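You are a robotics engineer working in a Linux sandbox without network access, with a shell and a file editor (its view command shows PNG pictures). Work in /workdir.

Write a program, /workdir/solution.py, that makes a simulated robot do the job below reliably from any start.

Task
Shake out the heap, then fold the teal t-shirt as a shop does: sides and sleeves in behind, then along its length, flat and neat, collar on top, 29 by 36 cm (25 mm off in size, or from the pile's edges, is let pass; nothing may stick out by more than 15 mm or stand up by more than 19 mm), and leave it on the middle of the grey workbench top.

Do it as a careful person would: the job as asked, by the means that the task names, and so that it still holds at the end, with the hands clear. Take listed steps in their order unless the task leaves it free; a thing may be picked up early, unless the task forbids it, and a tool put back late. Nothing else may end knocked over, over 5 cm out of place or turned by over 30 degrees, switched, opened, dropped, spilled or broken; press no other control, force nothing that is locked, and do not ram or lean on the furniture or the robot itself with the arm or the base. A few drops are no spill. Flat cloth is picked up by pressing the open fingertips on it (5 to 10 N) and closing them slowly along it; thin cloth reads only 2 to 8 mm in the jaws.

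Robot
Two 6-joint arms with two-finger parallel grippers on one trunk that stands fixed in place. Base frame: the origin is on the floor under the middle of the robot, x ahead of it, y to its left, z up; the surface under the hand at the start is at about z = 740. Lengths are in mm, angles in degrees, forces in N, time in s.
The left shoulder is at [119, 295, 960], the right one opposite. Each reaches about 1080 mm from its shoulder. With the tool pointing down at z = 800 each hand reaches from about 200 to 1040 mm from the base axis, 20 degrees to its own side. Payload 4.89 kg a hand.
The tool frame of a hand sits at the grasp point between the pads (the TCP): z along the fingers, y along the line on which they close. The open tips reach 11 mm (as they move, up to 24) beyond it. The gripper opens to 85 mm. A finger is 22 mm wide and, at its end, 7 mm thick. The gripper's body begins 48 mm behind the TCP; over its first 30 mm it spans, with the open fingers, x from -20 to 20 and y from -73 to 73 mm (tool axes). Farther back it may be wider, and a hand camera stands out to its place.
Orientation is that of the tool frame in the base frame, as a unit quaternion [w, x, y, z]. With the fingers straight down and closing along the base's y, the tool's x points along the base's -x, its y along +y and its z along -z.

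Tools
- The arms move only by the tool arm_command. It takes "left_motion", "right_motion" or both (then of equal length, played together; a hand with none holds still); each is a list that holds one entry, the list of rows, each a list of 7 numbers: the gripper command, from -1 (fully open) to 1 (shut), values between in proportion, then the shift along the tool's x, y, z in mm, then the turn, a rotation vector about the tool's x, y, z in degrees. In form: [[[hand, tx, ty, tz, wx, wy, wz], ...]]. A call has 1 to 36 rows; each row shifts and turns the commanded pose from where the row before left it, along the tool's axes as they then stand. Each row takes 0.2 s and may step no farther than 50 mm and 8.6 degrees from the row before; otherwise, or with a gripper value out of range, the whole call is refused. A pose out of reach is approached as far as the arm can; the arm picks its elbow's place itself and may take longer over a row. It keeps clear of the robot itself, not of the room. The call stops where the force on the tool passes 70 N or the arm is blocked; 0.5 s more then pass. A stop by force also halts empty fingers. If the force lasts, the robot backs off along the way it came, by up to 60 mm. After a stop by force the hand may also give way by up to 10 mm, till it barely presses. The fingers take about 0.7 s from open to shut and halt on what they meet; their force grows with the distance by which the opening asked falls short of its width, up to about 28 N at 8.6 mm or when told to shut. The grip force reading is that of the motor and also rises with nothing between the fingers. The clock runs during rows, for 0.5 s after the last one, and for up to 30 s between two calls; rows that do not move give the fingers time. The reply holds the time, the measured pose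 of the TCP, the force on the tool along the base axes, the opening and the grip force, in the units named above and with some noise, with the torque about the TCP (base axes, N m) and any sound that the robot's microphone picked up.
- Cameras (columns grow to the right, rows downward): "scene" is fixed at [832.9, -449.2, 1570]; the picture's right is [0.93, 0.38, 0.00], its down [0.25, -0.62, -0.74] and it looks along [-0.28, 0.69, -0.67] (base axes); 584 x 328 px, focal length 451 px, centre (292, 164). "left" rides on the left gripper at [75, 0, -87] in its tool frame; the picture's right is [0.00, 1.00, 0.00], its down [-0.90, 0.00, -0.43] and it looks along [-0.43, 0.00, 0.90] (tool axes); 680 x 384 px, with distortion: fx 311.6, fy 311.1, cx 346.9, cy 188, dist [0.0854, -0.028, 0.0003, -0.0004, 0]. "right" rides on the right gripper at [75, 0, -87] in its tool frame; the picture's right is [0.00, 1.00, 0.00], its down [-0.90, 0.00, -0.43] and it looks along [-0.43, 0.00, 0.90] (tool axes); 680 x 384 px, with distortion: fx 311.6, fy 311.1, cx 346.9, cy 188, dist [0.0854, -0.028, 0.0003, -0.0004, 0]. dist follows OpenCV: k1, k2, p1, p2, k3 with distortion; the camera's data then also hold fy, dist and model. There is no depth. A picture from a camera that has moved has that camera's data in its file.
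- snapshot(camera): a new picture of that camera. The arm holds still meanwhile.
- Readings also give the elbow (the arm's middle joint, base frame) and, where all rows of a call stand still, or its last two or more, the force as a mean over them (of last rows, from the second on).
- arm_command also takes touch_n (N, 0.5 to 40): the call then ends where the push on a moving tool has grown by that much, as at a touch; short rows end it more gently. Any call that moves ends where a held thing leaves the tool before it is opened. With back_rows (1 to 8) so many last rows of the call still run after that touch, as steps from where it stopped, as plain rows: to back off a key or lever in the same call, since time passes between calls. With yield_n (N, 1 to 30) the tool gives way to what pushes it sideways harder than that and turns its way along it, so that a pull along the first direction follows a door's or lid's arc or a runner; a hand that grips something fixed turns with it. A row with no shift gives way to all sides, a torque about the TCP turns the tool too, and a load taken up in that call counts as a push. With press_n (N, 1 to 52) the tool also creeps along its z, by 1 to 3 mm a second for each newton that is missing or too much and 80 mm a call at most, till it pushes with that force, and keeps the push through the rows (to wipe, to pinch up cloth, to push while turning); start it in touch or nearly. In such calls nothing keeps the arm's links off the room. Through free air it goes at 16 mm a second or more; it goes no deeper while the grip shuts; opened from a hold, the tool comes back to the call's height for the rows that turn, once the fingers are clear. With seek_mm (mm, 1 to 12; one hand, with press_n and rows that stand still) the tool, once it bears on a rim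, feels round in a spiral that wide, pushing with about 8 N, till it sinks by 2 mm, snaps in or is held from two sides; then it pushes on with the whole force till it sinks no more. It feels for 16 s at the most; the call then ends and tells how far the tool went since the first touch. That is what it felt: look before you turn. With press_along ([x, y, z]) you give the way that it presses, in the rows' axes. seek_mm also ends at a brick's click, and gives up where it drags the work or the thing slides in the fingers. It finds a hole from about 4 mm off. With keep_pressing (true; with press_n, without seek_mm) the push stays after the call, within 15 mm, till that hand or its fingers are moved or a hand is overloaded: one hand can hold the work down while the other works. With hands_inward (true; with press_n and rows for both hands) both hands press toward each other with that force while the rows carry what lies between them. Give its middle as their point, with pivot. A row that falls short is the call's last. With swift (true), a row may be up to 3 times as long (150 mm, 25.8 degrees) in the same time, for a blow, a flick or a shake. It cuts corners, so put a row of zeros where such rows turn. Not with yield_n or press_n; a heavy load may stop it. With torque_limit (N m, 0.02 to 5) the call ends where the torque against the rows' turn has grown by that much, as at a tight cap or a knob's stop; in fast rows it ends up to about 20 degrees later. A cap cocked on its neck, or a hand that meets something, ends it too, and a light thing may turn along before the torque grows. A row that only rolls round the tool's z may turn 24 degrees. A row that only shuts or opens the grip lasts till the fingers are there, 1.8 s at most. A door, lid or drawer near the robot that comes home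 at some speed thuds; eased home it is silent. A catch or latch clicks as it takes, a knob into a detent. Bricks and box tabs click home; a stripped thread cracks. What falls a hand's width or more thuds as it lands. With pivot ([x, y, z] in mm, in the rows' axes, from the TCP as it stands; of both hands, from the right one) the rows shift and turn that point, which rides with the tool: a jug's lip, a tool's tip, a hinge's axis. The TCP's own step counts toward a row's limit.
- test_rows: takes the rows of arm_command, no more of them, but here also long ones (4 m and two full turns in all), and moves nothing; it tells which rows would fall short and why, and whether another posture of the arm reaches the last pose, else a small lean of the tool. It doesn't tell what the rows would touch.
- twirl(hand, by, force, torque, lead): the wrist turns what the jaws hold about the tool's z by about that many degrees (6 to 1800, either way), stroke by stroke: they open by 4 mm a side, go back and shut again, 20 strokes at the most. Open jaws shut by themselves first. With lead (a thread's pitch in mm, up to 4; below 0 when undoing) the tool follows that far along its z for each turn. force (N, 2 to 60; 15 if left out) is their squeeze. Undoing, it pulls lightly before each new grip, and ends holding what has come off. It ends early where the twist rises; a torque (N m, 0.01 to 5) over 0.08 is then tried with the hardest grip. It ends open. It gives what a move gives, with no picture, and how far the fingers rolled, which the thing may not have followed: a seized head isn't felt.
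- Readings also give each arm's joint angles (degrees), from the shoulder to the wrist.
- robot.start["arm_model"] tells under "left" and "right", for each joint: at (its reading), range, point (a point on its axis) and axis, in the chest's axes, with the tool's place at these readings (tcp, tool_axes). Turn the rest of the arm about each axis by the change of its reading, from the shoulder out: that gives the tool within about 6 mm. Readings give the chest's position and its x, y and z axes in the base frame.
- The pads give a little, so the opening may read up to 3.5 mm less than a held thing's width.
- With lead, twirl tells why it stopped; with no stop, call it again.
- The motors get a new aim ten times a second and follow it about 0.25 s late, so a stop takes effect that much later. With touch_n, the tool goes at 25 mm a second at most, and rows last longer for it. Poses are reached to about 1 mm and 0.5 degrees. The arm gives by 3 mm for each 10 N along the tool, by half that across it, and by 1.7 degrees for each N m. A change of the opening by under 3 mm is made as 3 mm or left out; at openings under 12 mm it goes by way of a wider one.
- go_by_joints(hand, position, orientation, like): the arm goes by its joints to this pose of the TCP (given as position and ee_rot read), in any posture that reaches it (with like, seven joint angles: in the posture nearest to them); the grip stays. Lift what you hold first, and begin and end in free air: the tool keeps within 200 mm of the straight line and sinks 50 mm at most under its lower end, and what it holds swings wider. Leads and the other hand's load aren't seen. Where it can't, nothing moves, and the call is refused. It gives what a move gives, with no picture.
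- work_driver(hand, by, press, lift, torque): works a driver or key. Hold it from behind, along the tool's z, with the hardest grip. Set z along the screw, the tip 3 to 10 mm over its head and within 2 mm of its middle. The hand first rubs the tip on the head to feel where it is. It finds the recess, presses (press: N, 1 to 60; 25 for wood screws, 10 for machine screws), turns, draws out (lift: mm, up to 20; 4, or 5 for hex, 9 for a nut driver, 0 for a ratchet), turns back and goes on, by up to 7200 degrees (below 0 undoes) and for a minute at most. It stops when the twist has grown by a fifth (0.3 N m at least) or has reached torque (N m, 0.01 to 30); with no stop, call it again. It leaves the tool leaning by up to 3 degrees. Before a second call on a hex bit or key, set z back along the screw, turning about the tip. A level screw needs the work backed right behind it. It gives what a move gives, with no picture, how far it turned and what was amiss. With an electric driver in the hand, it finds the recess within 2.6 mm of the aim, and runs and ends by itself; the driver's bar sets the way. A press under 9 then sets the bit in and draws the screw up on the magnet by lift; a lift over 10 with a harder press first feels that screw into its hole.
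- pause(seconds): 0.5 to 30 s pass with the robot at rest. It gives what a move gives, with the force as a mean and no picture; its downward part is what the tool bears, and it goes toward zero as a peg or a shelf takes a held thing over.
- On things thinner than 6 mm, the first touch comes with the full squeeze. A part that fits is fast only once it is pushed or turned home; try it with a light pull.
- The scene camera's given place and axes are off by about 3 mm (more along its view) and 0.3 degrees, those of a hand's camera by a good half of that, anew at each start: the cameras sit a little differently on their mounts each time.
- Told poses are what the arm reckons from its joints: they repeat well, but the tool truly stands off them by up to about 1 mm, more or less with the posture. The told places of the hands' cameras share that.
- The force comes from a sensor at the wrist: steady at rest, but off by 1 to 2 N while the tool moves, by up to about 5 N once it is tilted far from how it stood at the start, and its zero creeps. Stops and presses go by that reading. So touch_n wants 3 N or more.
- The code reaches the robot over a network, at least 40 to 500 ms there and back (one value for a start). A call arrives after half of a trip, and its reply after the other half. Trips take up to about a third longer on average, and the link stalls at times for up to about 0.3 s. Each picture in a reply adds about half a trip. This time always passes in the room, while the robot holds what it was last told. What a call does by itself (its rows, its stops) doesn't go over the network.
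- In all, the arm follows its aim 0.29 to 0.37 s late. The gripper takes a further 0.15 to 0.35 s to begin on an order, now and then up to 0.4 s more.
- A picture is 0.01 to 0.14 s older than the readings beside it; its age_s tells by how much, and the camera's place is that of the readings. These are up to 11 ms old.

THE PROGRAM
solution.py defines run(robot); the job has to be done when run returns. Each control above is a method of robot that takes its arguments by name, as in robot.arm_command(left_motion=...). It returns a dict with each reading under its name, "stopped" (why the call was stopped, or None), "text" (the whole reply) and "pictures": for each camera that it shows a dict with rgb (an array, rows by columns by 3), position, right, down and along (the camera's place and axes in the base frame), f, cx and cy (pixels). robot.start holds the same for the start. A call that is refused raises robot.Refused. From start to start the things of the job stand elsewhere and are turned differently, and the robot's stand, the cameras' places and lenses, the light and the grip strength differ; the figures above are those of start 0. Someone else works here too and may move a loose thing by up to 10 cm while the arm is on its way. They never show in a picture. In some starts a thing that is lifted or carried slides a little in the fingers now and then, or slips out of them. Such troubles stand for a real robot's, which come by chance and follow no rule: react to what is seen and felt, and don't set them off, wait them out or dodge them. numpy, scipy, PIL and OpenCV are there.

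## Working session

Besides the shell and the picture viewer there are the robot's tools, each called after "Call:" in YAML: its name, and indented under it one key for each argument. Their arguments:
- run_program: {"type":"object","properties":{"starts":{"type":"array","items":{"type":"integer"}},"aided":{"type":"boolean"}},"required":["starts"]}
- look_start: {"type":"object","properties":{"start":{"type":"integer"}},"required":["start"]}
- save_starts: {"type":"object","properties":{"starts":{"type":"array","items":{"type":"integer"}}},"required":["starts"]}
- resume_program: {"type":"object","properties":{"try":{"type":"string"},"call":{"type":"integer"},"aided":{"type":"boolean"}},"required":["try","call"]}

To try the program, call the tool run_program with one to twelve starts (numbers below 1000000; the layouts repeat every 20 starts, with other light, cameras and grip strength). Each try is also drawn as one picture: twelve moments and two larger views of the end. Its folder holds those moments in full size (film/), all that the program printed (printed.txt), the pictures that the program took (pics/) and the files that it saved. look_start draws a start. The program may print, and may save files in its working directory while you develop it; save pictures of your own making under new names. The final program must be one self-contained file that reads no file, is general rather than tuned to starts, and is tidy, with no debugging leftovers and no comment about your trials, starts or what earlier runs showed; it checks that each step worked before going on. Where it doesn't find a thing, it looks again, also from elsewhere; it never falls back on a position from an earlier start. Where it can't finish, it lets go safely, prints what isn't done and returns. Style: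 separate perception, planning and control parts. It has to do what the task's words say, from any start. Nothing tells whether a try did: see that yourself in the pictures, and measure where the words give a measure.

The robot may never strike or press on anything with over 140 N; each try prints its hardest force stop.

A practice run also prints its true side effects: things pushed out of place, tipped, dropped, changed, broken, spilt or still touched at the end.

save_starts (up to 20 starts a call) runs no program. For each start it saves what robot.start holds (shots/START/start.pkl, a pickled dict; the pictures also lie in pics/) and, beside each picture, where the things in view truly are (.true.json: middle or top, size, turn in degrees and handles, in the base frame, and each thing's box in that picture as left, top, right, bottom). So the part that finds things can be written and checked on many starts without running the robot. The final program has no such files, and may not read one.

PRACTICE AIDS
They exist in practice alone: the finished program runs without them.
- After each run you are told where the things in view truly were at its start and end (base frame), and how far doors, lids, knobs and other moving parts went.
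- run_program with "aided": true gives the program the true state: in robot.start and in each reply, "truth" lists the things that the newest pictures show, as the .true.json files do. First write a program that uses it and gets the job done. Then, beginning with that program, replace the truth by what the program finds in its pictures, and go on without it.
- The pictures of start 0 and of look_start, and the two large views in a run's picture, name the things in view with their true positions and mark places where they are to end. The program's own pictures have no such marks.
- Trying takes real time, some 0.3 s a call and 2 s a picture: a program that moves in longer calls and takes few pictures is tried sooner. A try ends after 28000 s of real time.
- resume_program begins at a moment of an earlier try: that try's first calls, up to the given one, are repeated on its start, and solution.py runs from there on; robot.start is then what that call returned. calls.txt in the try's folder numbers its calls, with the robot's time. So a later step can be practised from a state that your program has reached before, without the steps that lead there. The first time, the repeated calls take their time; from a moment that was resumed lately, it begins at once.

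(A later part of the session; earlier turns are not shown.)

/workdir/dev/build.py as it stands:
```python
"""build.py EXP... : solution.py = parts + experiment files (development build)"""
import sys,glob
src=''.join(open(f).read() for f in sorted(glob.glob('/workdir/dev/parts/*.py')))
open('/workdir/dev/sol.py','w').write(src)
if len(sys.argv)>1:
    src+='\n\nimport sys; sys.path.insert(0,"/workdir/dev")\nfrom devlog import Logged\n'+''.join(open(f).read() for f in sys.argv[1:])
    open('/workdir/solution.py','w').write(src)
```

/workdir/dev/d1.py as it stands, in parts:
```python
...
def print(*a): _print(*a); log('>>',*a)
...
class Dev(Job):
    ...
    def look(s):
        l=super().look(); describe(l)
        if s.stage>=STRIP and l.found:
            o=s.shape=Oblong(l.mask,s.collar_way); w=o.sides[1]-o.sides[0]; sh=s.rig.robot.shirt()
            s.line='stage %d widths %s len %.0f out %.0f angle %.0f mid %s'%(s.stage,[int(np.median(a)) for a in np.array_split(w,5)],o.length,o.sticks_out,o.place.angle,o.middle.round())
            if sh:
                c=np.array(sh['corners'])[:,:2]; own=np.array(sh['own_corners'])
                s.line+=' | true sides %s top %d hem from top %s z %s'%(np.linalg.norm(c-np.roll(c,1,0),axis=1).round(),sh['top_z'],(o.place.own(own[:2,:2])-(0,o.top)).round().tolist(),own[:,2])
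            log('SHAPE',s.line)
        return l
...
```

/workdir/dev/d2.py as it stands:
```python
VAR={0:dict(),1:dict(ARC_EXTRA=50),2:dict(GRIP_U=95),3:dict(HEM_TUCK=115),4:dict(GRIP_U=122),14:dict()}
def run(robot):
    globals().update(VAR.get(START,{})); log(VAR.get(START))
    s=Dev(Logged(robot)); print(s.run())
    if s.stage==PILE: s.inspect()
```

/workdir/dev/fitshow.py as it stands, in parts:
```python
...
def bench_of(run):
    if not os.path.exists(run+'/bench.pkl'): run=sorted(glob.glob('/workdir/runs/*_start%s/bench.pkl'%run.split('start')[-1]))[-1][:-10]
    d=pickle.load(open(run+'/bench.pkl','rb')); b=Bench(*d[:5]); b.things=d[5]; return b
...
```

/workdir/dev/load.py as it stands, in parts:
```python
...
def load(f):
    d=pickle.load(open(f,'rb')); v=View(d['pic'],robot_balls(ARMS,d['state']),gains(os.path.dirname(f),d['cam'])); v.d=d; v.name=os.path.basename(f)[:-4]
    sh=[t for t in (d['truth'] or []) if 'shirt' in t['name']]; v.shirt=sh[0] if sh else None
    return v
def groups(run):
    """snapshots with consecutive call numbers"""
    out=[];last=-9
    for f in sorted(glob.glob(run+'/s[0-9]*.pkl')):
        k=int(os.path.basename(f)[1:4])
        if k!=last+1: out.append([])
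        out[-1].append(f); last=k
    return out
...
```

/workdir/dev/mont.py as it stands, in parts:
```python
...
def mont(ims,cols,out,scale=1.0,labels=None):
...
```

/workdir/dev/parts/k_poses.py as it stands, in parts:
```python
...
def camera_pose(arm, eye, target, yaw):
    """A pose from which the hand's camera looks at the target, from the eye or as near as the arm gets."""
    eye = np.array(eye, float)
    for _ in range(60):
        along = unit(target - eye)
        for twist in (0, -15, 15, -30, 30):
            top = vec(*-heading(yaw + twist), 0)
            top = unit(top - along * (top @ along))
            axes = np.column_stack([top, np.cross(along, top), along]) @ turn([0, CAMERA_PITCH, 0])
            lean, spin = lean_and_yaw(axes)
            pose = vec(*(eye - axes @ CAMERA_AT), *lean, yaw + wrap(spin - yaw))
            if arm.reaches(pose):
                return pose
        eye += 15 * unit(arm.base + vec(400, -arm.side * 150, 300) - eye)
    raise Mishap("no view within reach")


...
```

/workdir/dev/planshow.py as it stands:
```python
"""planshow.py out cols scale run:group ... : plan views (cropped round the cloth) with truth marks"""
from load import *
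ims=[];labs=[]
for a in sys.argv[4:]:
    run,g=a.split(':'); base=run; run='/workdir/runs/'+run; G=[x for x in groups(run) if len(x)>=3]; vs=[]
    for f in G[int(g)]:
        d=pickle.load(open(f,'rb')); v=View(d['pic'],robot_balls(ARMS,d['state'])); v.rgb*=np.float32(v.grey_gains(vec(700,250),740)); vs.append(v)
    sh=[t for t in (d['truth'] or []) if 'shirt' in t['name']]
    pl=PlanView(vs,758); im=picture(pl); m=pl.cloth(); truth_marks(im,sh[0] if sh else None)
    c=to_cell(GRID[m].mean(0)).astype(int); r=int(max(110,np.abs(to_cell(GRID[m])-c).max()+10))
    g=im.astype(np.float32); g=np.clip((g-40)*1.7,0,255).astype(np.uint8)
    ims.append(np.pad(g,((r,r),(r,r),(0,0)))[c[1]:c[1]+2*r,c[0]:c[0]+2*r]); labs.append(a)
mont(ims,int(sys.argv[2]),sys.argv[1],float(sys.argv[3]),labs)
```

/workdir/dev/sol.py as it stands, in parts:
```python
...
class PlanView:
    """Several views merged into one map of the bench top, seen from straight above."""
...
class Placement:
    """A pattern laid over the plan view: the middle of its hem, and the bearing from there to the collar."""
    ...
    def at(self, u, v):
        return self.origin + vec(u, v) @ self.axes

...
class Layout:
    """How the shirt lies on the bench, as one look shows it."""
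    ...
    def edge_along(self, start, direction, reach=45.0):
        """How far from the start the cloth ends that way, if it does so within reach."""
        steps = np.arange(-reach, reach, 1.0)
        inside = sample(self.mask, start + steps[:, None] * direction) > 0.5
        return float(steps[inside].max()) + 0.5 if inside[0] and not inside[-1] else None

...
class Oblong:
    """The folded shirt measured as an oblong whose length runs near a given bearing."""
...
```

```bash
cd /workdir/dev; sed -i 's/for twist in (0, -15, 15, -30, 30):/for twist in (0, -15, 15, -30):/' parts/k_poses.py; python build.py d1.py d2.py; python t8.py 14:a 14: 16:as 20:a 20: 7:a 13:a 18:a 2>&1 | cut -c1-210 | grep -v ing
```

```text
== start 14:a
None
time 142.20000000000005
== start 14:
None
time 143.40000000000006
== start 16:as
None
UNREACHABLE left 5 [716.0, 821.0, 1416.0, 25.0, 15.0, 90.0] 828.0 [48.11  0.1 ]
time 175.00000000000006
== start 20:a
Traceback (most recent call last):
  File "/workdir/dev/t8.py", line 19, in <module>
    f=Fake(k,lambda cam: pickle.load(open(sorted(glob.glob('/workdir/runs/*_start%d/s*%s.pkl'%(k,cam)))[0],'rb'))['pic'])
  File "/workdir/dev/fake.py", line 9, in __init__
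    s.start=pickle.load(open('/workdir/shots/%d/start.pkl'%k,'rb')); s.r={k:v for k,v in s.start.items() if k!='pictures'}
                        ~~~~^^^^^^^^^^^^^^^^^^^^^^^^^^^^^^^^^^^^^^
FileNotFoundError: [Errno 2] No such file or directory: '/workdir/shots/20/start.pkl'
```

Call:
run_program:
  starts: [0,1,2,3,4,14]
  aided: true

```text
start 0: the program ran to its end; ended at 307 s after 108 calls; force stops 0; side effects: none; picture: runs/019_start0/film.png
truly, at the start (base frame, mm): teal t-shirt middle [592.0, 276.0, 786.0], its own corners (two of the hem, then the upper outer ends) [[494.0, 319.0, 742.0], [525.0, 300.0, 741.0], [495.0, 237.0, 770.0], [496.0, 250.0, 744.0]], the middle of its top edge [650.0, 255.0, 819.0], 12% lying open; washing basket middle [801.0, -118.0, 775.0], turned -173.0 degrees
truly, at the end (base frame, mm): middle of the grey workbench top top [605.0, 260.0, 740.0], turned -90.0 degrees; teal t-shirt middle [605.0, 193.0, 753.0], its own corners (two of the hem, then the upper outer ends) [[508.0, 286.0, 767.0], [746.0, 293.0, 756.0], [583.0, 256.0, 749.0], [654.0, 249.0, 762.0]], the middle of its top edge [587.0, 369.0, 742.0], 31% lying open
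Shaking the shirt out
Spreading the shirt by two tips
Laying the shirt out by one side
Laying the shirt out by one side
Laying the shirt out by one side
Folding the second side in behind
Tucking the hem end under
Folding along the length
None

start 1: the program ran to its end; ended at 250 s after 94 calls; force stops 0; side effects: none; picture: runs/019_start1/film.png
truly, at the start (base frame, mm): teal t-shirt middle [589.0, 285.0, 781.0], its own corners (two of the hem, then the upper outer ends) [[494.0, 272.0, 749.0], [597.0, 307.0, 741.0], [503.0, 178.0, 748.0], [514.0, 349.0, 741.0]], the middle of its top edge [695.0, 250.0, 744.0], 12% lying open; washing basket middle [735.0, -160.0, 775.0], turned 178.0 degrees
truly, at the end (base frame, mm): middle of the grey workbench top top [605.0, 260.0, 740.0], turned -90.0 degrees; teal t-shirt middle [619.0, 166.0, 752.0], its own corners (two of the hem, then the upper outer ends) [[517.0, 303.0, 742.0], [803.0, 290.0, 757.0], [607.0, 228.0, 752.0], [645.0, 225.0, 759.0]], the middle of its top edge [602.0, 354.0, 742.0], 33% lying open; washing basket middle [735.0, -160.0, 775.0], turned 178.0 degrees
Shaking the shirt out
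Laying the shirt out by one side
Laying the shirt out by one side
Laying the shirt out by one side
Folding the second side in behind
Tucking the hem end under
Folding along the length
None

start 2: the program ran to its end; ended at 338 s after 124 calls; force stops 1, the hardest at 70 N; side effects: none; picture: runs/019_start2/film.png
truly, at the start (base frame, mm): teal t-shirt middle [651.0, 105.0, 781.0], its own corners (two of the hem, then the upper outer ends) [[746.0, 117.0, 749.0], [643.0, 83.0, 741.0], [738.0, 212.0, 748.0], [726.0, 40.0, 741.0]], the middle of its top edge [545.0, 139.0, 744.0], 12% lying open; washing basket middle [647.0, -302.0, 775.0], turned 173.0 degrees
truly, at the end (base frame, mm): middle of the grey workbench top top [655.0, 110.0, 740.0], turned -90.0 degrees; teal t-shirt middle [688.0, 72.0, 753.0], its own corners (two of the hem, then the upper outer ends) [[624.0, 197.0, 743.0], [818.0, 164.0, 770.0], [676.0, 167.0, 747.0], [722.0, 147.0, 757.0]], the middle of its top edge [677.0, 258.0, 742.0], 31% lying open; washing basket middle [647.0, -302.0, 775.0], turned 173.0 degrees
Shaking the shirt out
Spreading the shirt by two tips
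That did not work: the right hand holds no cloth
Shaking the shirt out
Laying the shirt out by one side
Laying the shirt out by one side
Folding the second side in behind
Tucking the hem end under
Folding along the length
None

start 3: the program ran to its end; ended at 353 s after 136 calls; force stops 0; side effects: none; picture: runs/019_start3/film.png
truly, at the start (base frame, mm): teal t-shirt middle [749.0, 213.0, 786.0], its own corners (two of the hem, then the upper outer ends) [[847.0, 171.0, 742.0], [815.0, 189.0, 741.0], [845.0, 253.0, 770.0], [844.0, 239.0, 744.0]], the middle of its top edge [691.0, 235.0, 819.0], 12% lying open; washing basket middle [716.0, -173.0, 775.0], turned 154.0 degrees
truly, at the end (base frame, mm): middle of the grey workbench top top [755.0, 210.0, 740.0], turned -90.0 degrees; teal t-shirt middle [578.0, 489.0, 748.0], its own corners (two of the hem, then the upper outer ends) [[618.0, 175.0, 742.0], [592.0, 219.0, 746.0], [612.0, 696.0, 770.0], [825.0, 540.0, 742.0]], the middle of its top edge [543.0, 775.0, 743.0], 58% lying open
Shaking the shirt out
That did not work: the trailing end does not show
Shaking the shirt out
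Spreading the shirt by two tips
Spreading the shirt by two tips
Laying the shirt out by one side
Laying the shirt out by one side
Laying the shirt out by one side
Spreading the shirt by two tips
Laying the shirt out by one side
Laying the shirt out by one side
the shirt is not folded neatly

start 4: the program ran to its end; ended at 396 s after 136 calls; force stops 0; side effects: none; picture: runs/019_start4/film.png
truly, at the start (base frame, mm): teal t-shirt middle [792.0, 276.0, 786.0], its own corners (two of the hem, then the upper outer ends) [[694.0, 318.0, 742.0], [725.0, 300.0, 741.0], [695.0, 237.0, 770.0], [696.0, 250.0, 744.0]], the middle of its top edge [850.0, 255.0, 819.0], 12% lying open; washing basket middle [851.0, -168.0, 775.0], turned -159.0 degrees
truly, at the end (base frame, mm): middle of the grey workbench top top [805.0, 260.0, 740.0], turned -90.0 degrees; teal t-shirt middle [658.0, 455.0, 744.0], its own corners (two of the hem, then the upper outer ends) [[510.0, 89.0, 742.0], [866.0, 112.0, 742.0], [974.0, 640.0, 741.0], [643.0, 624.0, 742.0]], the middle of its top edge [614.0, 763.0, 742.0], 80% lying open
Shaking the shirt out
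Laying the shirt out by one side
Laying the shirt out by one side
Laying the shirt out by one side
Laying the shirt out by one side
Laying the shirt out by one side
Laying the shirt out by one side
Laying the shirt out by one side
Laying the shirt out by one side
Laying the shirt out by one side
the shirt is not folded neatly

start 14: the program ran to its end; ended at 199 s after 82 calls; force stops 0; side effects: none; picture: runs/019_start14/film.png
truly, at the start (base frame, mm): teal t-shirt middle [741.0, 326.0, 786.0], its own corners (two of the hem, then the upper outer ends) [[643.0, 369.0, 742.0], [675.0, 350.0, 741.0], [645.0, 287.0, 770.0], [646.0, 300.0, 744.0]], the middle of its top edge [800.0, 305.0, 819.0], 12% lying open; washing basket middle [722.0, -97.0, 775.0], turned 160.0 degrees
truly, at the end (base frame, mm): middle of the grey workbench top top [755.0, 310.0, 740.0], turned -90.0 degrees; teal t-shirt middle [685.0, 226.0, 754.0], its own corners (two of the hem, then the upper outer ends) [[588.0, 306.0, 758.0], [775.0, 281.0, 764.0], [655.0, 300.0, 755.0], [725.0, 293.0, 765.0]], the middle of its top edge [687.0, 414.0, 742.0], 32% lying open; washing basket middle [722.0, -97.0, 775.0], turned 160.0 degrees
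Shaking the shirt out
Laying the shirt out by one side
Laying the shirt out by one side
Folding the second side in behind
Tucking the hem end under
Folding along the length
None
```

```bash
cd /workdir/dev; for k in 0 1 2 14; do echo == $k; grep -E "SHAPE|^bench" ../runs/019_start$k/log.txt | cut -c1-260; done; python planshow.py /tmp/a.png 4 1.5 019_start0:-2 019_start1:-2 019_start2:-2 019_start14:-2 019_start0:-1 019_start1:-1 019_start2:-1 019_start14:-1
```

```text
== 0
bench [ 247. 1049. -344.  867.] 45.0
SHAPE stage 3 widths [290, 290, 290, 286, 290] len 680 out 12 angle 90 mid [618. 462.] | true sides [661. 291. 647. 282.] top 771 hem from top [[-77.0, -690.0], [85.0, -681.0]] z [742. 741. 741. 745.]
SHAPE stage 4 widths [322, 304, 294, 290, 296] len 534 out 22 angle 90 mid [620. 522.] | true sides [504. 290. 485. 284.] top 780 hem from top [[-119.0, -415.0], [127.0, -453.0]] z [742. 741. 741. 744.]
SHAPE stage 5 widths [316, 318, 322, 328, 292] len 348 out 14 angle 90 mid [609. 216.] | true sides [318. 306. 296. 284.] top 788 hem from top [[-100.0, -104.0], [138.0, -98.0]] z [767. 756. 749. 762.]
== 1
bench [ 233. 1049. -352.  874.] -5.0
SHAPE stage 3 widths [298, 288, 286, 286, 288] len 678 out 7 angle 90 mid [623. 450.] | true sides [660. 294. 641. 278.] top 768 hem from top [[-64.0, -680.0], [95.0, -662.0]] z [742. 742. 741. 750.]
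SHAPE stage 4 widths [326, 294, 290, 290, 290] len 546 out 44 angle 91 mid [622. 501.] | true sides [495. 301. 500. 280.] top 781 hem from top [[-88.0, -389.0], [184.0, -442.0]] z [742. 756. 741. 750.]
SHAPE stage 5 widths [302, 315, 324, 344, 320] len 376 out 15 angle 88 mid [632. 185.] | true sides [320. 300. 324. 304.] top 790 hem from top [[-118.0, -73.0], [168.0, -78.0]] z [742. 757. 752. 759.]
== 2
bench [ 285. 1097. -504.  721.] -137.5
SHAPE stage 3 widths [276, 282, 282, 286, 286] len 676 out 8 angle 91 mid [682. 353.] | true sides [655. 276. 645. 278.] top 772 hem from top [[-77.0, -678.0], [69.0, -673.0]] z [745. 741. 741. 746.]
SHAPE stage 4 widths [298, 288, 288, 290, 292] len 546 out 9 angle 92 mid [678. 404.] | true sides [510. 275. 485. 286.] top 787 hem from top [[-68.0, -406.0], [125.0, -415.0]] z [743. 751. 741. 746.]
SHAPE stage 5 widths [292, 298, 304, 324, 326] len 362 out 14 angle 91 mid [692.  91.] | true sides [314. 287. 299. 326.] top 782 hem from top [[-67.0, -74.0], [126.0, -109.0]] z [743. 770. 747. 757.]
== 14
bench [ 394. 1200. -296.  923.] 87.5
SHAPE stage 3 widths [282, 286, 288, 288, 288] len 682 out 16 angle 91 mid [694. 501.] | true sides [670. 277. 654. 256.] top 773 hem from top [[-88.0, -689.0], [73.0, -677.0]] z [742. 747. 741. 745.]
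SHAPE stage 4 widths [314, 295, 290, 292, 290] len 537 out 16 angle 90 mid [694. 560.] | true sides [494. 283. 486. 271.] top 781 hem from top [[-111.0, -445.0], [89.0, -435.0]] z [741. 759. 741. 745.]
SHAPE stage 5 widths [322, 326, 333, 324, 302] len 353 out 22 angle 89 mid [690. 253.] | true sides [325. 310. 304. 281.] top 786 hem from top [[-102.0, -126.0], [85.0, -147.0]] z [758. 764. 755. 765.]
```

View /tmp/a.png

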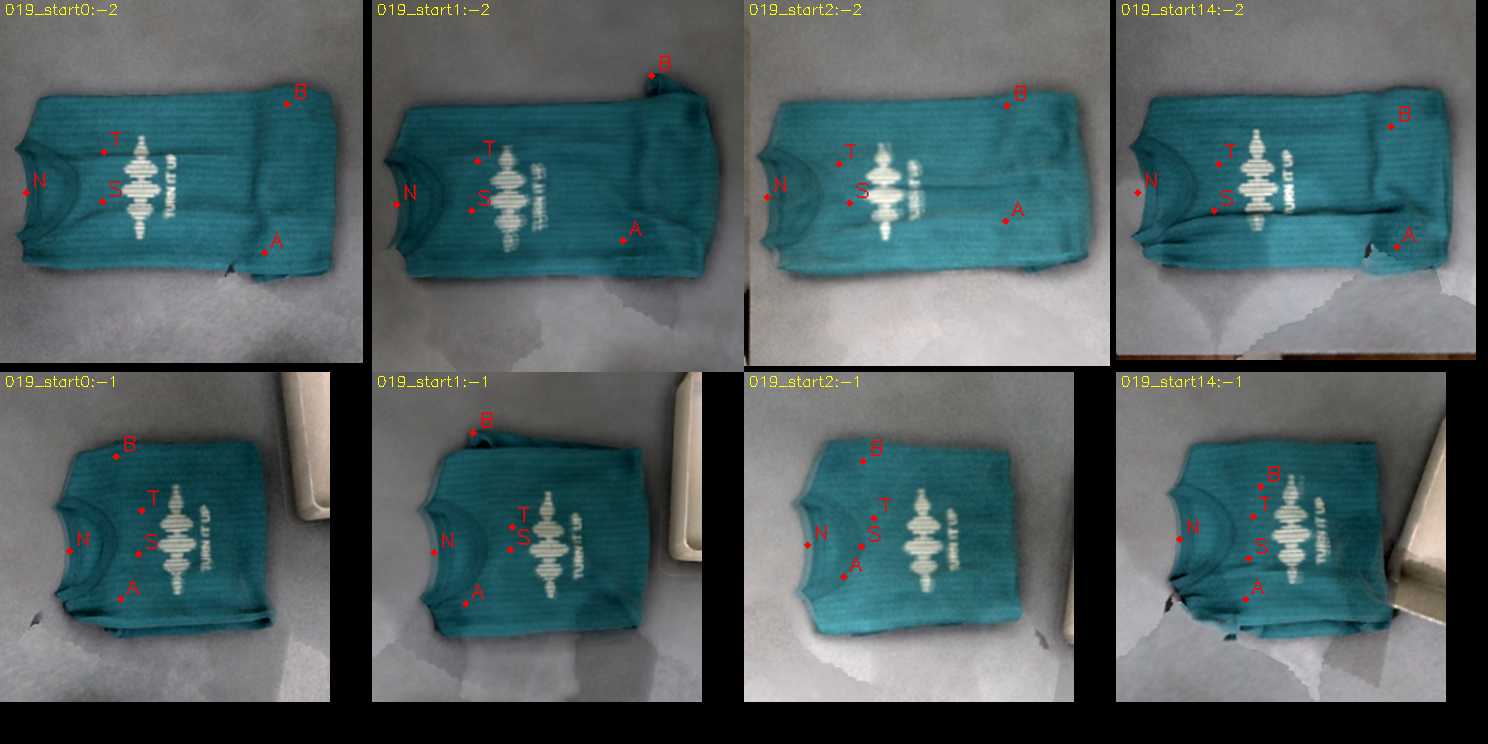

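```bash
cd /workdir/dev; python - <<'E'
from load import *
ims=[];lab=[]
for k in (0,1,2,14):
    G=groups('/workdir/runs/019_start%d'%k)
    for f in G[-1]:
        d=pickle.load(open(f,'rb')); im=np.clip((d['pic']['rgb'][...,::-1].astype(float)-20)*1.6,0,255).astype(np.uint8); ims.append(np.ascontiguousarray(im[70:320,110:570])); lab.append('%d %s'%(k,d['cam']))
mont(ims,2,'/tmp/a.png',2.0,lab)
E
python fitshow.py /tmp/b.png 7 0.7 '019_start3:*' '019_start4:*' 2>&1 | cut -c1-200; grep -E "^(HOLD|>>)" ../runs/019_start4/log.txt | cut -c1-200
```

```text
019_3 s002 sh 0.12 sc 253/252 ang 332 pr 0 hem 0.0/0.0 side 0.0/0.0 cuff 0.6/0.0 shou 0.7/0.0 neck 0.0/0.0 flat [] folded None hold None top 881.0 t 0.1
019_3 s015 sh 0.17 sc 376/346 ang 27 pr 0 hem 0.0/0.0 side 0.0/0.0 cuff 0.0/0.9 shou 0.0/0.9 neck 0.0/0.0 flat [] folded None hold None top 822.0 t 0.1
019_3 s040 sh 0.30 sc 531/426 ang 294 pr 0 hem 0.2/0.0 side 1.0/0.0 cuff 0.0/0.0 shou 0.5/0.1 neck 0.6/1.0 flat [] folded None hold None top 809.0 t 0.2
019_3 s051 sh 0.47 sc 693/679 ang 271 pr 3050 hem 0.0/0.0 side 0.1/0.3 cuff 0.0/0.0 shou 0.2/0.5 neck 0.2/0.8 flat [] folded None hold None top 796.0 t 0.1
019_3 s063 sh 0.61 sc 750/526 ang 89 pr 2131 hem 0.9/0.5 side 0.0/0.0 cuff 0.0/0.0 shou 0.4/0.0 neck 0.2/0.0 flat [] folded None hold (-1, False) top 787.0 t 0.2
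019_3 s075 sh 0.51 sc 867/423 ang 114 pr 1338 hem 0.7/0.8 side 0.0/0.8 cuff 0.0/0.7 shou 0.0/0.3 neck 0.0/0.0 flat [] folded None hold (1, True) top 780.0 t 0.2
019_3 s087 sh 0.73 sc 825/574 ang 85 pr 4788 hem 0.2/1.0 side 0.0/1.0 cuff 0.0/0.0 shou 0.0/0.1 neck 0.0/1.0 flat [] folded None hold (1, np.False_) top 775.0 t 0.2
019_3 s098 sh 0.57 sc 635/426 ang 319 pr 0 hem 0.4/0.0 side 1.0/0.1 cuff 0.0/0.4 shou 0.0/1.0 neck 0.0/0.5 flat [] folded None hold None top 783.0 t 0.2
019_3 s110 sh 0.49 sc 766/555 ang 49 pr 5038 hem 0.3/0.0 side 0.2/0.0 cuff 0.7/0.0 shou 1.0/0.2 neck 0.5/0.4 flat [] folded None hold (-1, False) top 800.0 t 0.1
019_3 s122 sh 0.51 sc 944/694 ang 77 pr 1712 hem 0.0/0.2 side 0.0/0.3 cuff 0.0/0.9 shou 0.0/1.0 neck 0.5/0.8 flat [] folded None hold (1, False) top 802.0 t 0.2
019_3 s134 sh 0.60 sc 520/391 ang 322 pr 0 hem 0.3/0.0 side 0.7/0.0 cuff 0.0/0.6 shou 0.0/1.0 neck 0.1/0.5 flat [] folded None hold None top 775.0 t 0.2
019_4 s002 sh 0.12 sc 287/260 ang 151 pr 0 hem 0.0/0.0 side 0.0/0.0 cuff 0.9/0.0 shou 0.7/0.0 neck 0.0/0.0 flat [] folded None hold None top 881.0 t 0.1
019_4 s028 sh 0.68 sc 1285/303 ang 43 pr 0 hem 0.0/0.2 side 0.0/1.0 cuff 0.1/1.0 shou 0.8/1.0 neck 1.0/1.0 flat [] folded None hold (1, False) top 771.0 t 0.2
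019_4 s039 sh 0.84 sc 1601/683 ang 98 pr 2350 hem 1.0/1.0 side 0.3/1.0 cuff 0.0/1.0 shou 0.2/1.0 neck 1.0/1.0 flat [1] folded None hold (1, True) top 771.0 t 0.2
019_4 s051 sh 0.80 sc 1416/685 ang 90 pr 5431 hem 1.0/0.8 side 1.0/0.0 cuff 0.2/0.0 shou 0.7/0.3 neck 1.0/1.0 flat [-1] folded None hold (-1, True) top 762.0 t 0.2
019_4 s063 sh 0.82 sc 1668/783 ang 91 pr 5369 hem 0.8/1.0 side 0.0/1.0 cuff 0.0/1.0 shou 0.3/1.0 neck 1.0/1.0 flat [1] folded None hold (1, True) top 764.0 t 0.2
019_4 s075 sh 0.79 sc 1415/698 ang 90 pr 5469 hem 1.0/0.8 side 1.0/0.0 cuff 0.1/0.0 shou 0.6/0.3 neck 1.0/1.0 flat [-1] folded None hold (-1, True) top 760.0 t 0.2
019_4 s087 sh 0.84 sc 1633/724 ang 91 pr 5512 hem 0.8/1.0 side 0.0/1.0 cuff 0.0/1.0 shou 0.2/1.0 neck 0.9/1.0 flat [1] folded None hold (1, True) top 767.0 t 0.2
019_4 s098 sh 0.78 sc 1420/748 ang 93 pr 5069 hem 1.0/0.7 side 1.0/0.0 cuff 0.2/0.0 shou 0.6/0.3 neck 1.0/1.0 flat [-1] folded None hold (-1, True) top 759.0 t 0.2
019_4 s110 sh 0.82 sc 1675/790 ang 89 pr 5719 hem 0.7/1.0 side 0.0/1.0 cuff 0.0/1.0 shou 0.3/1.0 neck 1.0/1.0 flat [1] folded None hold (1, True) top 768.0 t 0.2
019_4 s122 sh 0.79 sc 1365/687 ang 90 pr 5562 hem 1.0/0.8 side 1.0/0.0 cuff 0.0/0.0 shou 0.6/0.3 neck 1.0/1.0 flat [-1] folded None hold (-1, True) top 764.0 t 0.2
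019_4 s134 sh 0.83 sc 1664/810 ang 92 pr 5512 hem 0.8/1.0 side 0.0/1.0 cuff 0.0/1.0 shou 0.3/1.0 neck 1.0/1.0 flat [1] folded None hold (1, True) top 765.0 t 0.2
>> Shaking the shirt out
>> Laying the shirt out by one side
HOLD 1 False {'left': [148.0, 621.0], 'right': [236.0, 17.0]} face up False [ 17. 525.   0.] [703.  82.]
>> Laying the shirt out by one side
HOLD 1 True {'left': [153.0, 619.0], 'right': [154.0, 33.0]} face up True [ 33. 520.   0.] [703.  82.]
>> Laying the shirt out by one side
HOLD -1 True {'left': [-139.0, 627.0], 'right': [-149.0, 13.0]} face up True [ 14. 507.   1.] [703.  82.]
>> Laying the shirt out by one side
HOLD 1 True {'left': [150.0, 625.0], 'right': [150.0, 20.0]} face up True [ 20. 517.   0.] [703.  82.]
>> Laying the shirt out by one side
HOLD -1 True {'left': [-141.0, 629.0], 'right': [-148.0, 15.0]} face up True [ 16. 509.   1.] [703.  82.]
>> Laying the shirt out by one side
HOLD 1 True {'left': [149.0, 626.0], 'right': [148.0, 15.0]} face up True [ 16. 515.   0.] [703.  82.]
>> Laying the shirt out by one side
HOLD -1 True {'left': [-139.0, 624.0], 'right': [-146.0, 13.0]} face up True [ 14. 507.   1.] [703.  82.]
>> Laying the shirt out by one side
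HOLD 1 True {'left': [149.0, 625.0], 'right': [149.0, 16.0]} face up True [ 17. 516.   0.] [703.  82.]
>> Laying the shirt out by one side
HOLD -1 True {'left': [-137.0, 632.0], 'right': [-147.0, 12.0]} face up True [ 14. 506.   1.] [703.  82.]
>> the shirt is not folded neatly
```

View /tmp/a.png

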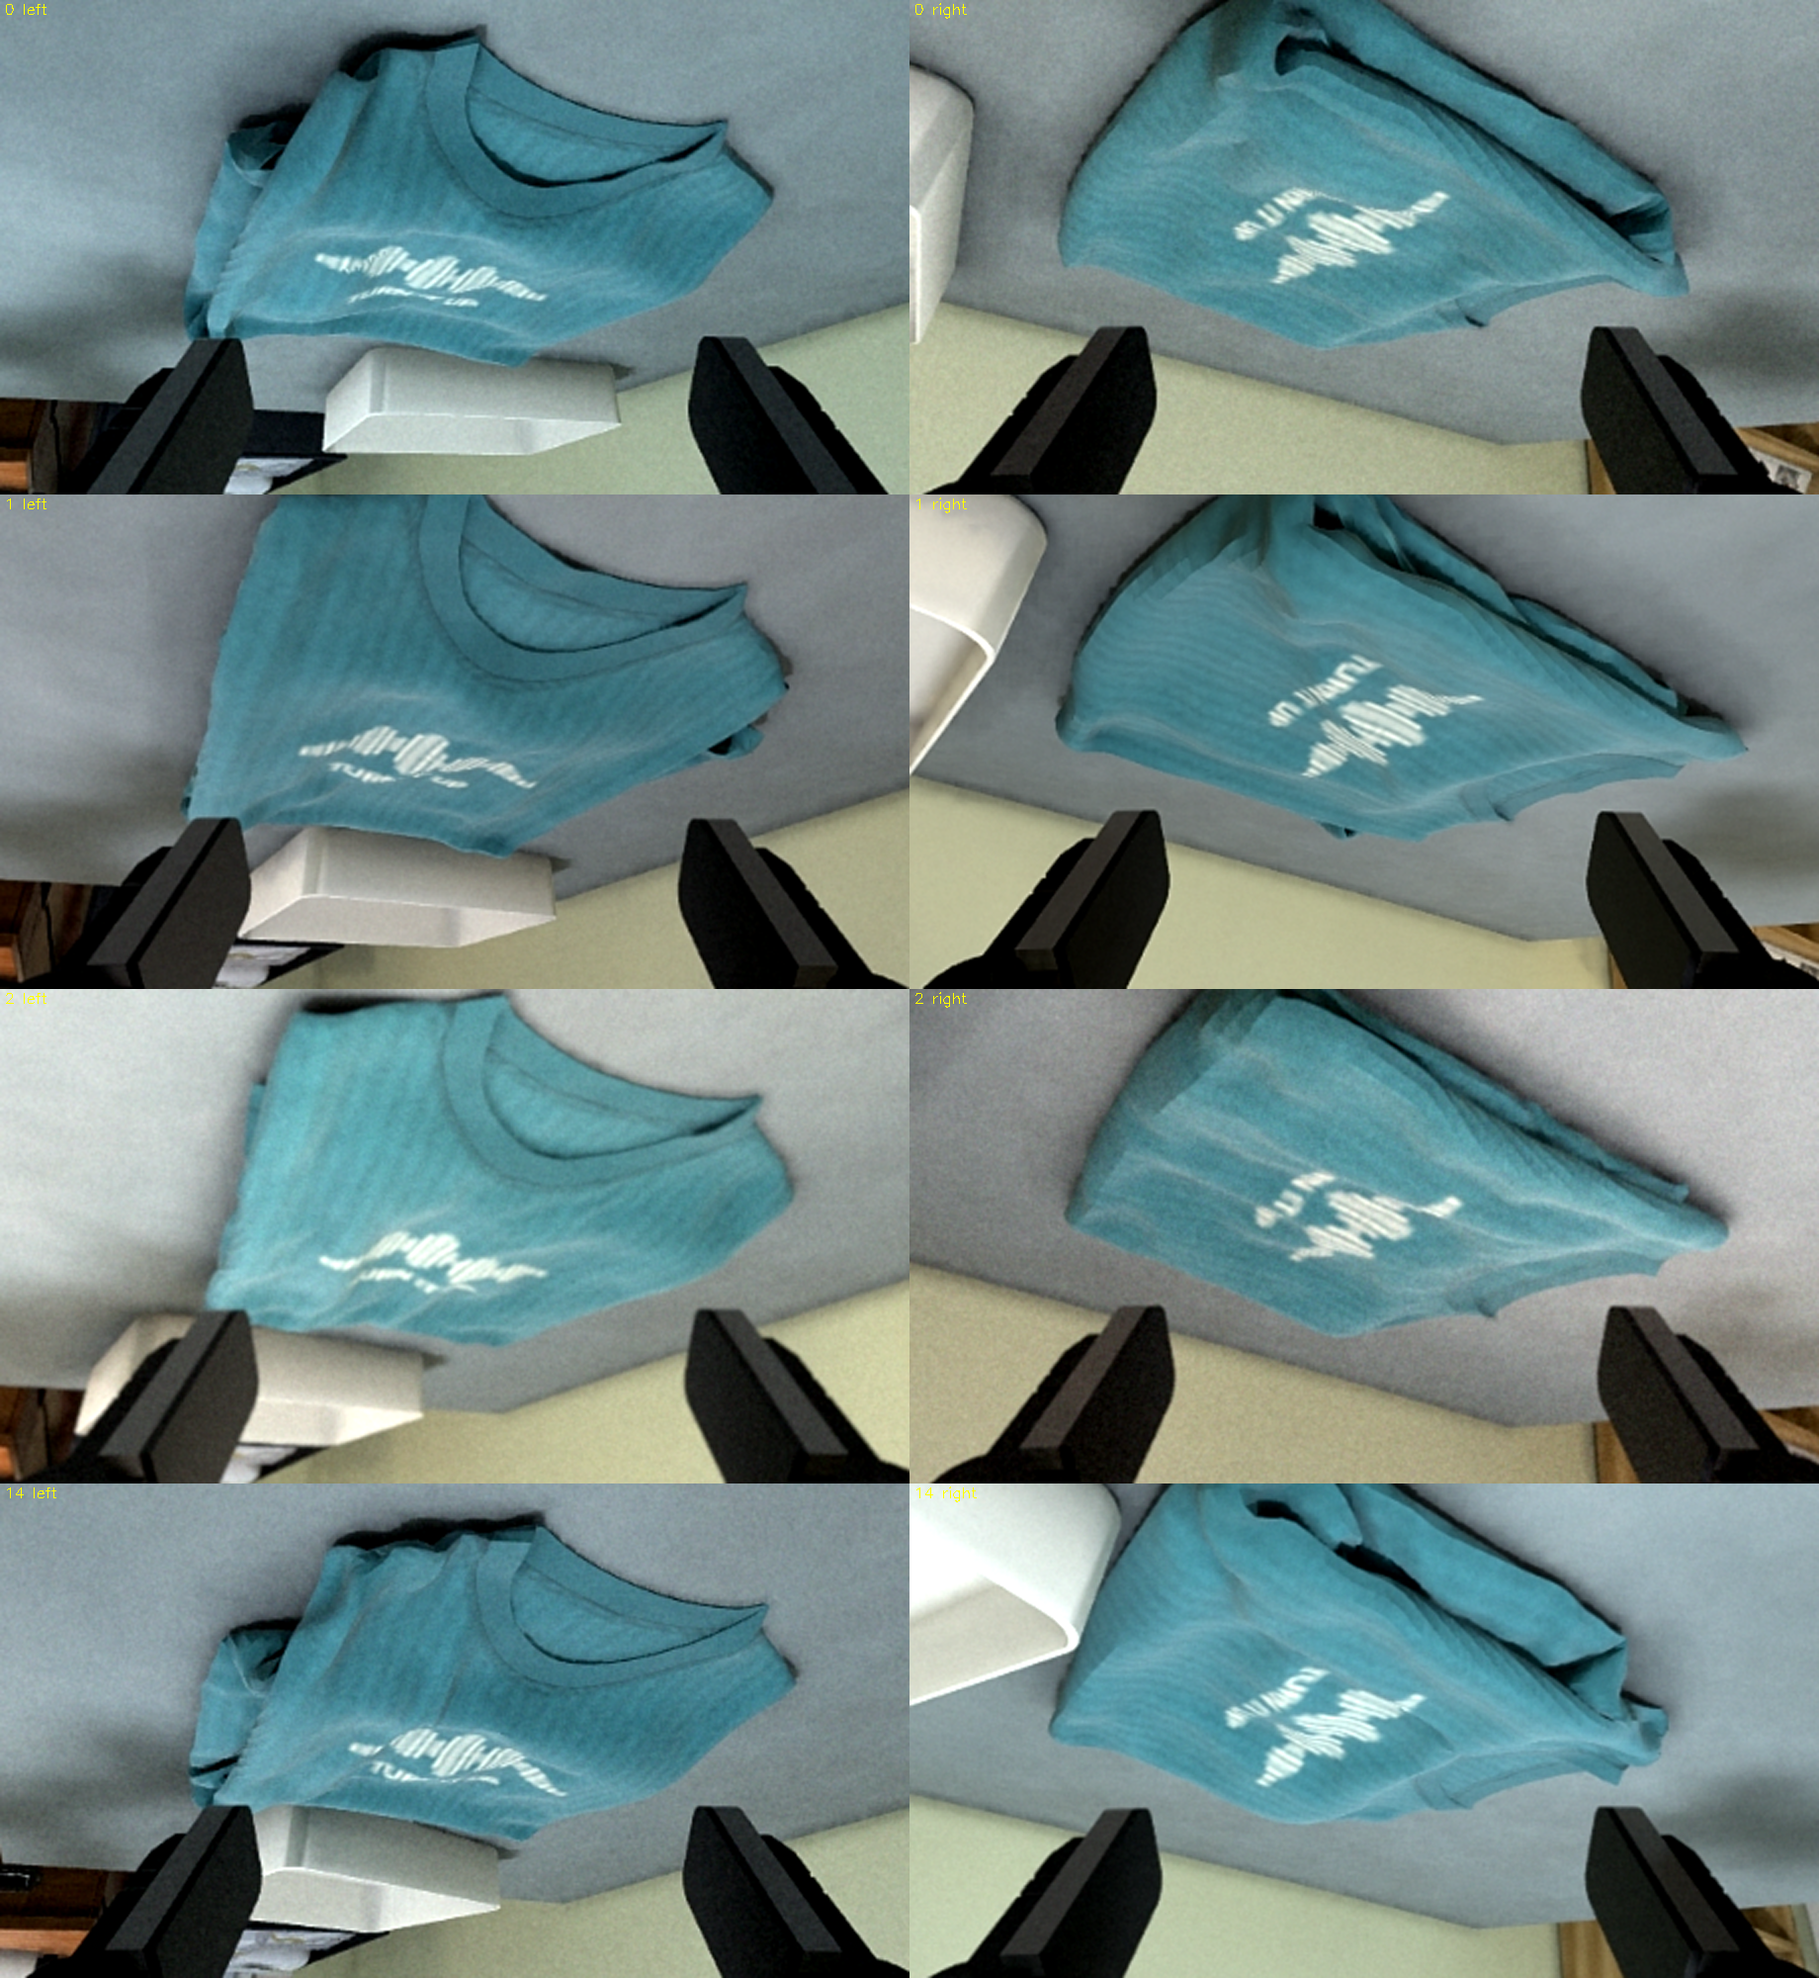

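View /tmp/b.png

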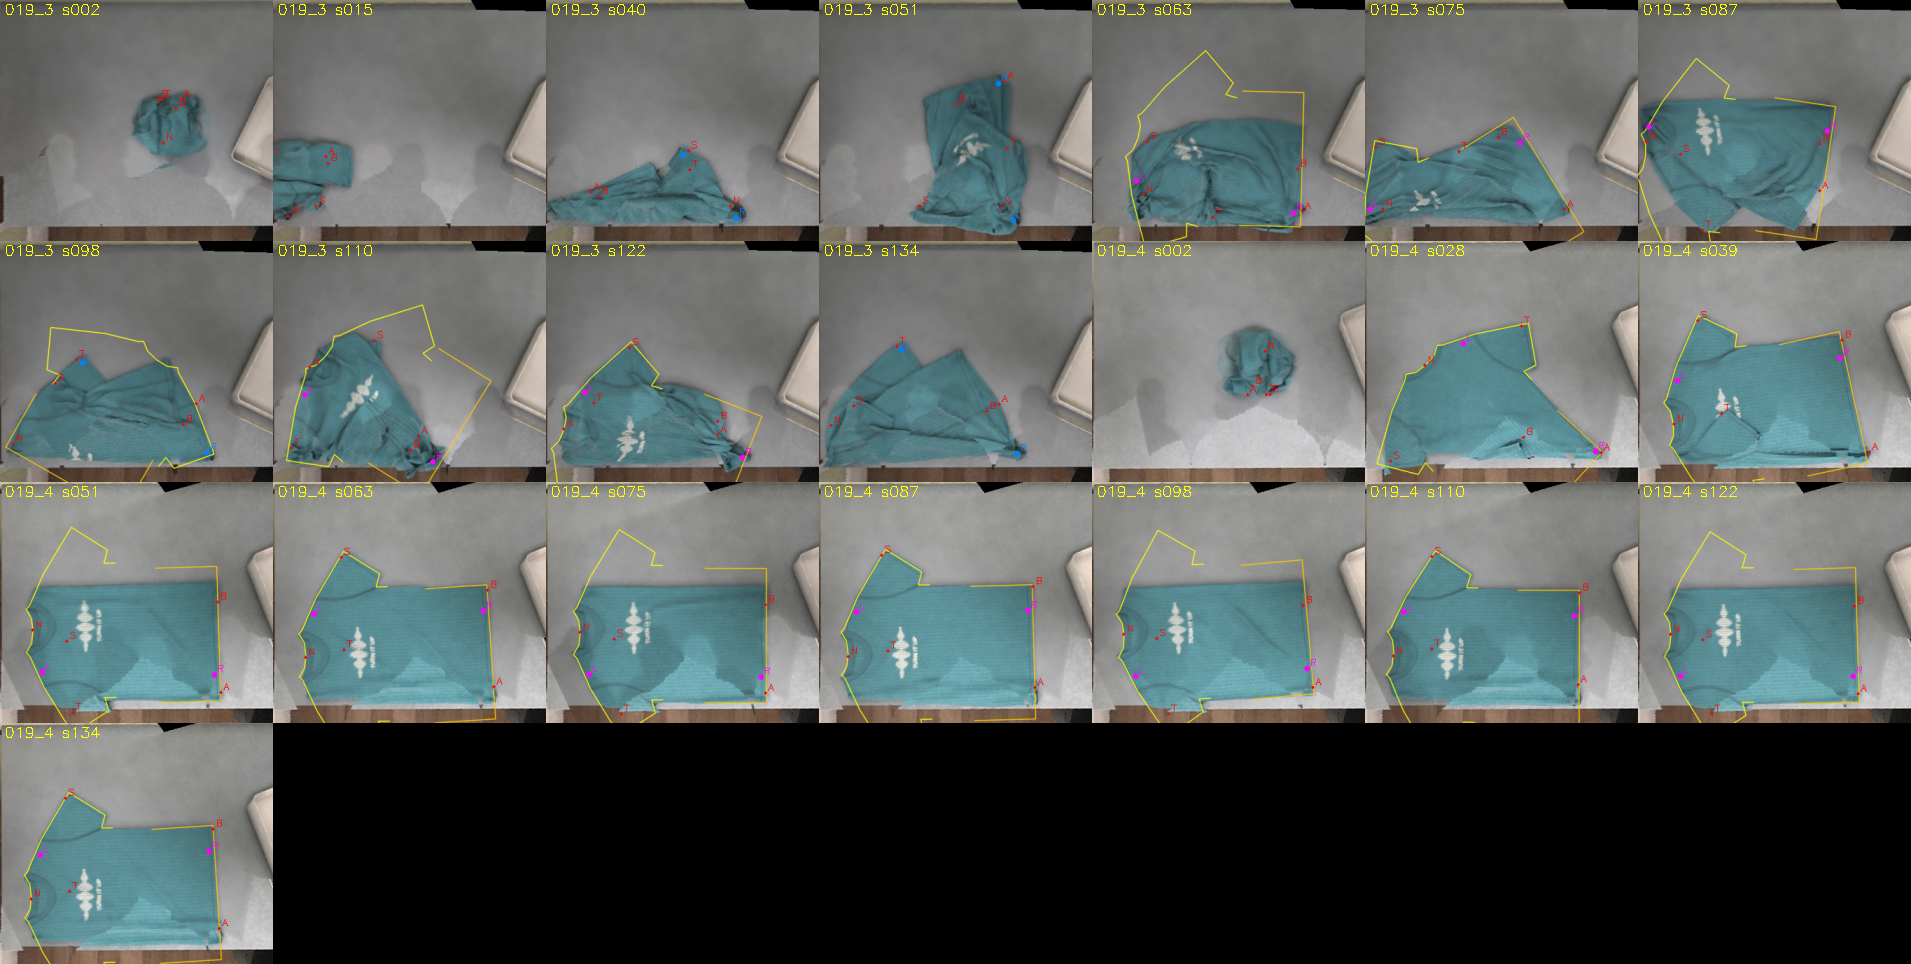

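```bash
cd /workdir/dev; cat > t13.py <<'E'
from fitshow import *
import re
for run in sorted(glob.glob('/workdir/runs/'+sys.argv[1])):
    if not os.path.exists(run+'/log.txt'): continue
    L=open(run+'/log.txt').read().split('\n'); b=bench_of(run); last=None
    G={int(os.path.basename(g[0])[1:4]):g for g in groups(run) if len(g)>=3}
    for l in L:
        if l.startswith(('HOLD','TUCK','>> Folding the second')): last=l
        m=re.match(r'  #(\d+) snap left',l)
        if m and int(m[1]) in G and last:
            vs=[load(f) for f in G[int(m[1])]]; lay=Layout(PlanView(vs,748),b); sh=[v.shirt for v in vs if v.shirt][-1]
            if lay.known and ('True {' in last or not last.startswith('HOLD')):
                own=np.array(sh['own_corners'])[:,:2]; N=np.array(sh['neck'][:2]); p=lay.top
                o=Oblong(lay.mask,lay.whole.angle); q=Placement(N-656*o.place.up,o.place.angle) if not last.startswith('HOLD') else lay.whole
                out=[]
                for side in(-1,1):
                    e=[lay.edge_along(q.at(side*160,v),side*q.axes[0],60) for v in(25,120,250,400,520,610)]
                    out.append([None if x is None else int(160+x) for x in e])
                print(run[-11:],m[1],re.sub(r"'|left|right|\.0|:",'',last)[:75],'|',out,'hem',q.own(own[:2])[:,0].round(),'N',q.own(N).round())
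            last=None
E
python t13.py '019*'; python t13.py '011*'
```

```text
/019_start0 52 HOLD 1 True { [171, 630],  [156, 30]} face up False [ 40. 535.   0.] [600.  | [[152, 144, 132, 116, 100, None], [None, None, None, None, None, 214]] hem [222. -76.] N [-20. 648.]
/019_start0 63 HOLD 1 True { [138, 620],  [141, 16]} face up False [ 17. 505.   0.] [600.  | [[138, 139, 145, 141, 145, 143], [None, None, None, None, None, None]] hem [-62. 219.] N [ -8. 658.]
/019_start0 75 HOLD 1 True { [148, 623],  [148, 19]} face up True [ 20. 515.   0.] [600. 1 | [[None, None, None, None, None, None], [162, 165, 166, 164, 165, 163]] hem [-226.   97.] N [  4. 659.]
/019_start0 85 >> Folding the second side in behind | [[127, 120, 120, 118, 123, 123], [167, 169, 171, 171, 166, 166]] hem [-53. 109.] N [ -0. 656.]
/019_start1 50 HOLD 1 True { [149, 616],  [156, 41]} face up False [ 42. 517.   0.] [606.  | [[148, 150, 163, 144, 147, 141], [None, None, None, None, None, None]] hem [-82. 228.] N [-12. 661.]
/019_start1 61 HOLD 1 True { [147, 627],  [145, 16]} face up True [ 17. 514.   0.] [606. 1 | [[None, None, None, None, None, 213], [158, 155, 156, 161, 162, 161]] hem [-241.  107.] N [  2. 662.]
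/019_start1 70 >> Folding the second side in behind | [[122, 120, 118, 117, 120, 113], [175, 174, 168, 170, 169, 169]] hem [-38. 121.] N [ -0. 656.]
019_start14 50 HOLD 1 True { [147, 615],  [147, 32]} face up True [ 32. 514.   0.] [669. 1 | [[None, None, None, None, None, None], [151, 154, 156, 155, 154, 150]] hem [-226.   82.] N [ -5. 662.]
019_start14 59 >> Folding the second side in behind | [[122, 122, 126, 126, 128, 123], [155, 162, 163, 161, 164, 163]] hem [-70.  90.] N [  0. 656.]
/019_start2 91 HOLD 1 True { [130, 605],  [154, 26]} face up True [ 30. 501.   0.] [661. - | [[None, None, None, None, None, 188], [164, 166, 166, 164, 164, 163]] hem [-235.   99.] N [  8. 663.]
/019_start2 101 >> Folding the second side in behind | [[116, 117, 117, 119, 125, 118], [158, 159, 164, 165, 164, 163]] hem [-54.  92.] N [  0. 656.]
/019_start3 87 HOLD 1 True { [159, 633],  [160, 47]} face up True [ 47. 526.   0.] [664.   | [[None, 205, 162, None, 165, None], [None, None, None, None, 208, 195]] hem [-66.  99.] N [ 49. 657.]
/019_start4 51 HOLD 1 True { [153, 619],  [154, 33]} face up True [ 33. 520.   0.] [703.   | [[None, None, None, None, None, 211], [180, 178, 171, 168, 166, 164]] hem [-214.  109.] N [ 10. 663.]
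/019_start4 63 HOLD -1 True { [-139, 627],  [-149, 13]} face up True [ 14. 507.   1.] [703 | [[178, 176, 174, 172, 152, 156], [None, None, None, None, None, None]] hem [-121.  225.] N [ -5. 658.]
/019_start4 75 HOLD 1 True { [150, 625],  [150, 20]} face up True [ 20. 517.   0.] [703.   | [[None, None, None, None, None, 213], [174, 173, 171, 169, 170, 167]] hem [-208.  109.] N [  5. 663.]
/019_start4 87 HOLD -1 True { [-141, 629],  [-148, 15]} face up True [ 16. 509.   1.] [703 | [[168, 191, 184, 180, 161, 159], [None, None, None, None, None, None]] hem [-128.  232.] N [ -8. 660.]
/019_start4 98 HOLD 1 True { [149, 626],  [148, 15]} face up True [ 16. 515.   0.] [703.   | [[None, None, None, None, None, 207], [164, 164, 169, 173, 175, 175]] hem [-217.   78.] N [ 11. 659.]
/019_start4 110 HOLD -1 True { [-139, 624],  [-146, 13]} face up True [ 14. 507.   1.] [703 | [[168, 171, 169, 175, 158, 157], [None, None, None, None, None, None]] hem [-94. 232.] N [ -8. 661.]
/019_start4 122 HOLD 1 True { [149, 625],  [149, 16]} face up True [ 17. 516.   0.] [703.   | [[None, None, None, None, None, 215], [177, 173, 170, 170, 172, 168]] hem [-212.  101.] N [ 11. 663.]
/019_start4 134 HOLD -1 True { [-137, 632],  [-147, 12]} face up True [ 14. 506.   1.] [703 | [[182, 175, 177, 176, 156, 156], [None, None, None, None, None, None]] hem [-124.  232.] N [ -6. 660.]
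011_start14 43 HOLD 1 True { [148, 26],  [190, 604]} face up True over 65 548 True | [[None, None, None, None, None, 207], [None, None, 108, 124, 137, 144]] hem [-225.  -31.] N [  7. 663.]
011_start14 55 HOLD -1 True { [-151, 27],  [-148, 614]} face up True over 65 515 False | [[161, 166, 165, 163, 160, 160], [None, None, None, None, None, None]] hem [-93. 235.] N [  3. 661.]
011_start14 66 TUCK -1 { [129, 19],  [129, 633]} | [[174, 179, 179, 171, 174, 171], [125, 127, 123, 120, 123, 120]] hem [-109.   33.] N [ -0. 656.]
011_start16 56 HOLD -1 True { [-147, 38],  [-145, 621]} face up True over 58 512 False | [[146, 141, 136, 129, 126, 127], [None, None, None, None, None, None]] hem [-71. 242.] N [ 12. 657.]
011_start16 67 TUCK -1 { [149, 20],  [168, 620]} | [[161, 154, 151, 145, 147, 145], [138, 148, 141, 139, 139, 136]] hem [-85.  78.] N [ -0. 656.]
011_start18 64 HOLD 1 True { [165, 628],  [157, 30]} face up False over 35 530 False | [[139, 139, 137, 140, 138, 146], [None, None, None, None, None, 202]] hem [241. -64.] N [ -0. 657.]
011_start18 76 HOLD 1 True { [147, 613],  [149, 22]} face up True over 23 514 False | [[None, None, None, None, None, None], [158, 159, 160, 156, 157, 158]] hem [  96. -235.] N [  3. 657.]
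011_start18 88 HOLD -1 True { [-150, 627],  [-144, 22]} face up False over 25 515 True | [[None, None, None, None, None, None], [146, 148, 149, 148, 147, 148]] hem [-234.   62.] N [  6. 660.]
011_start20 44 HOLD 1 True { [150, 24],  [124, 593]} face up True over 94 494 True | [[None, None, None, None, None, None], [137, 135, 131, 142, 138, 136]] hem [-230.   70.] N [  2. 661.]
011_start20 56 TUCK 1 { [-156, 19],  [-156, 621]} | [[147, 160, 158, 146, 149, 147], [149, 149, 143, 148, 147, 142]] hem [-92.  84.] N [ -0. 656.]
```

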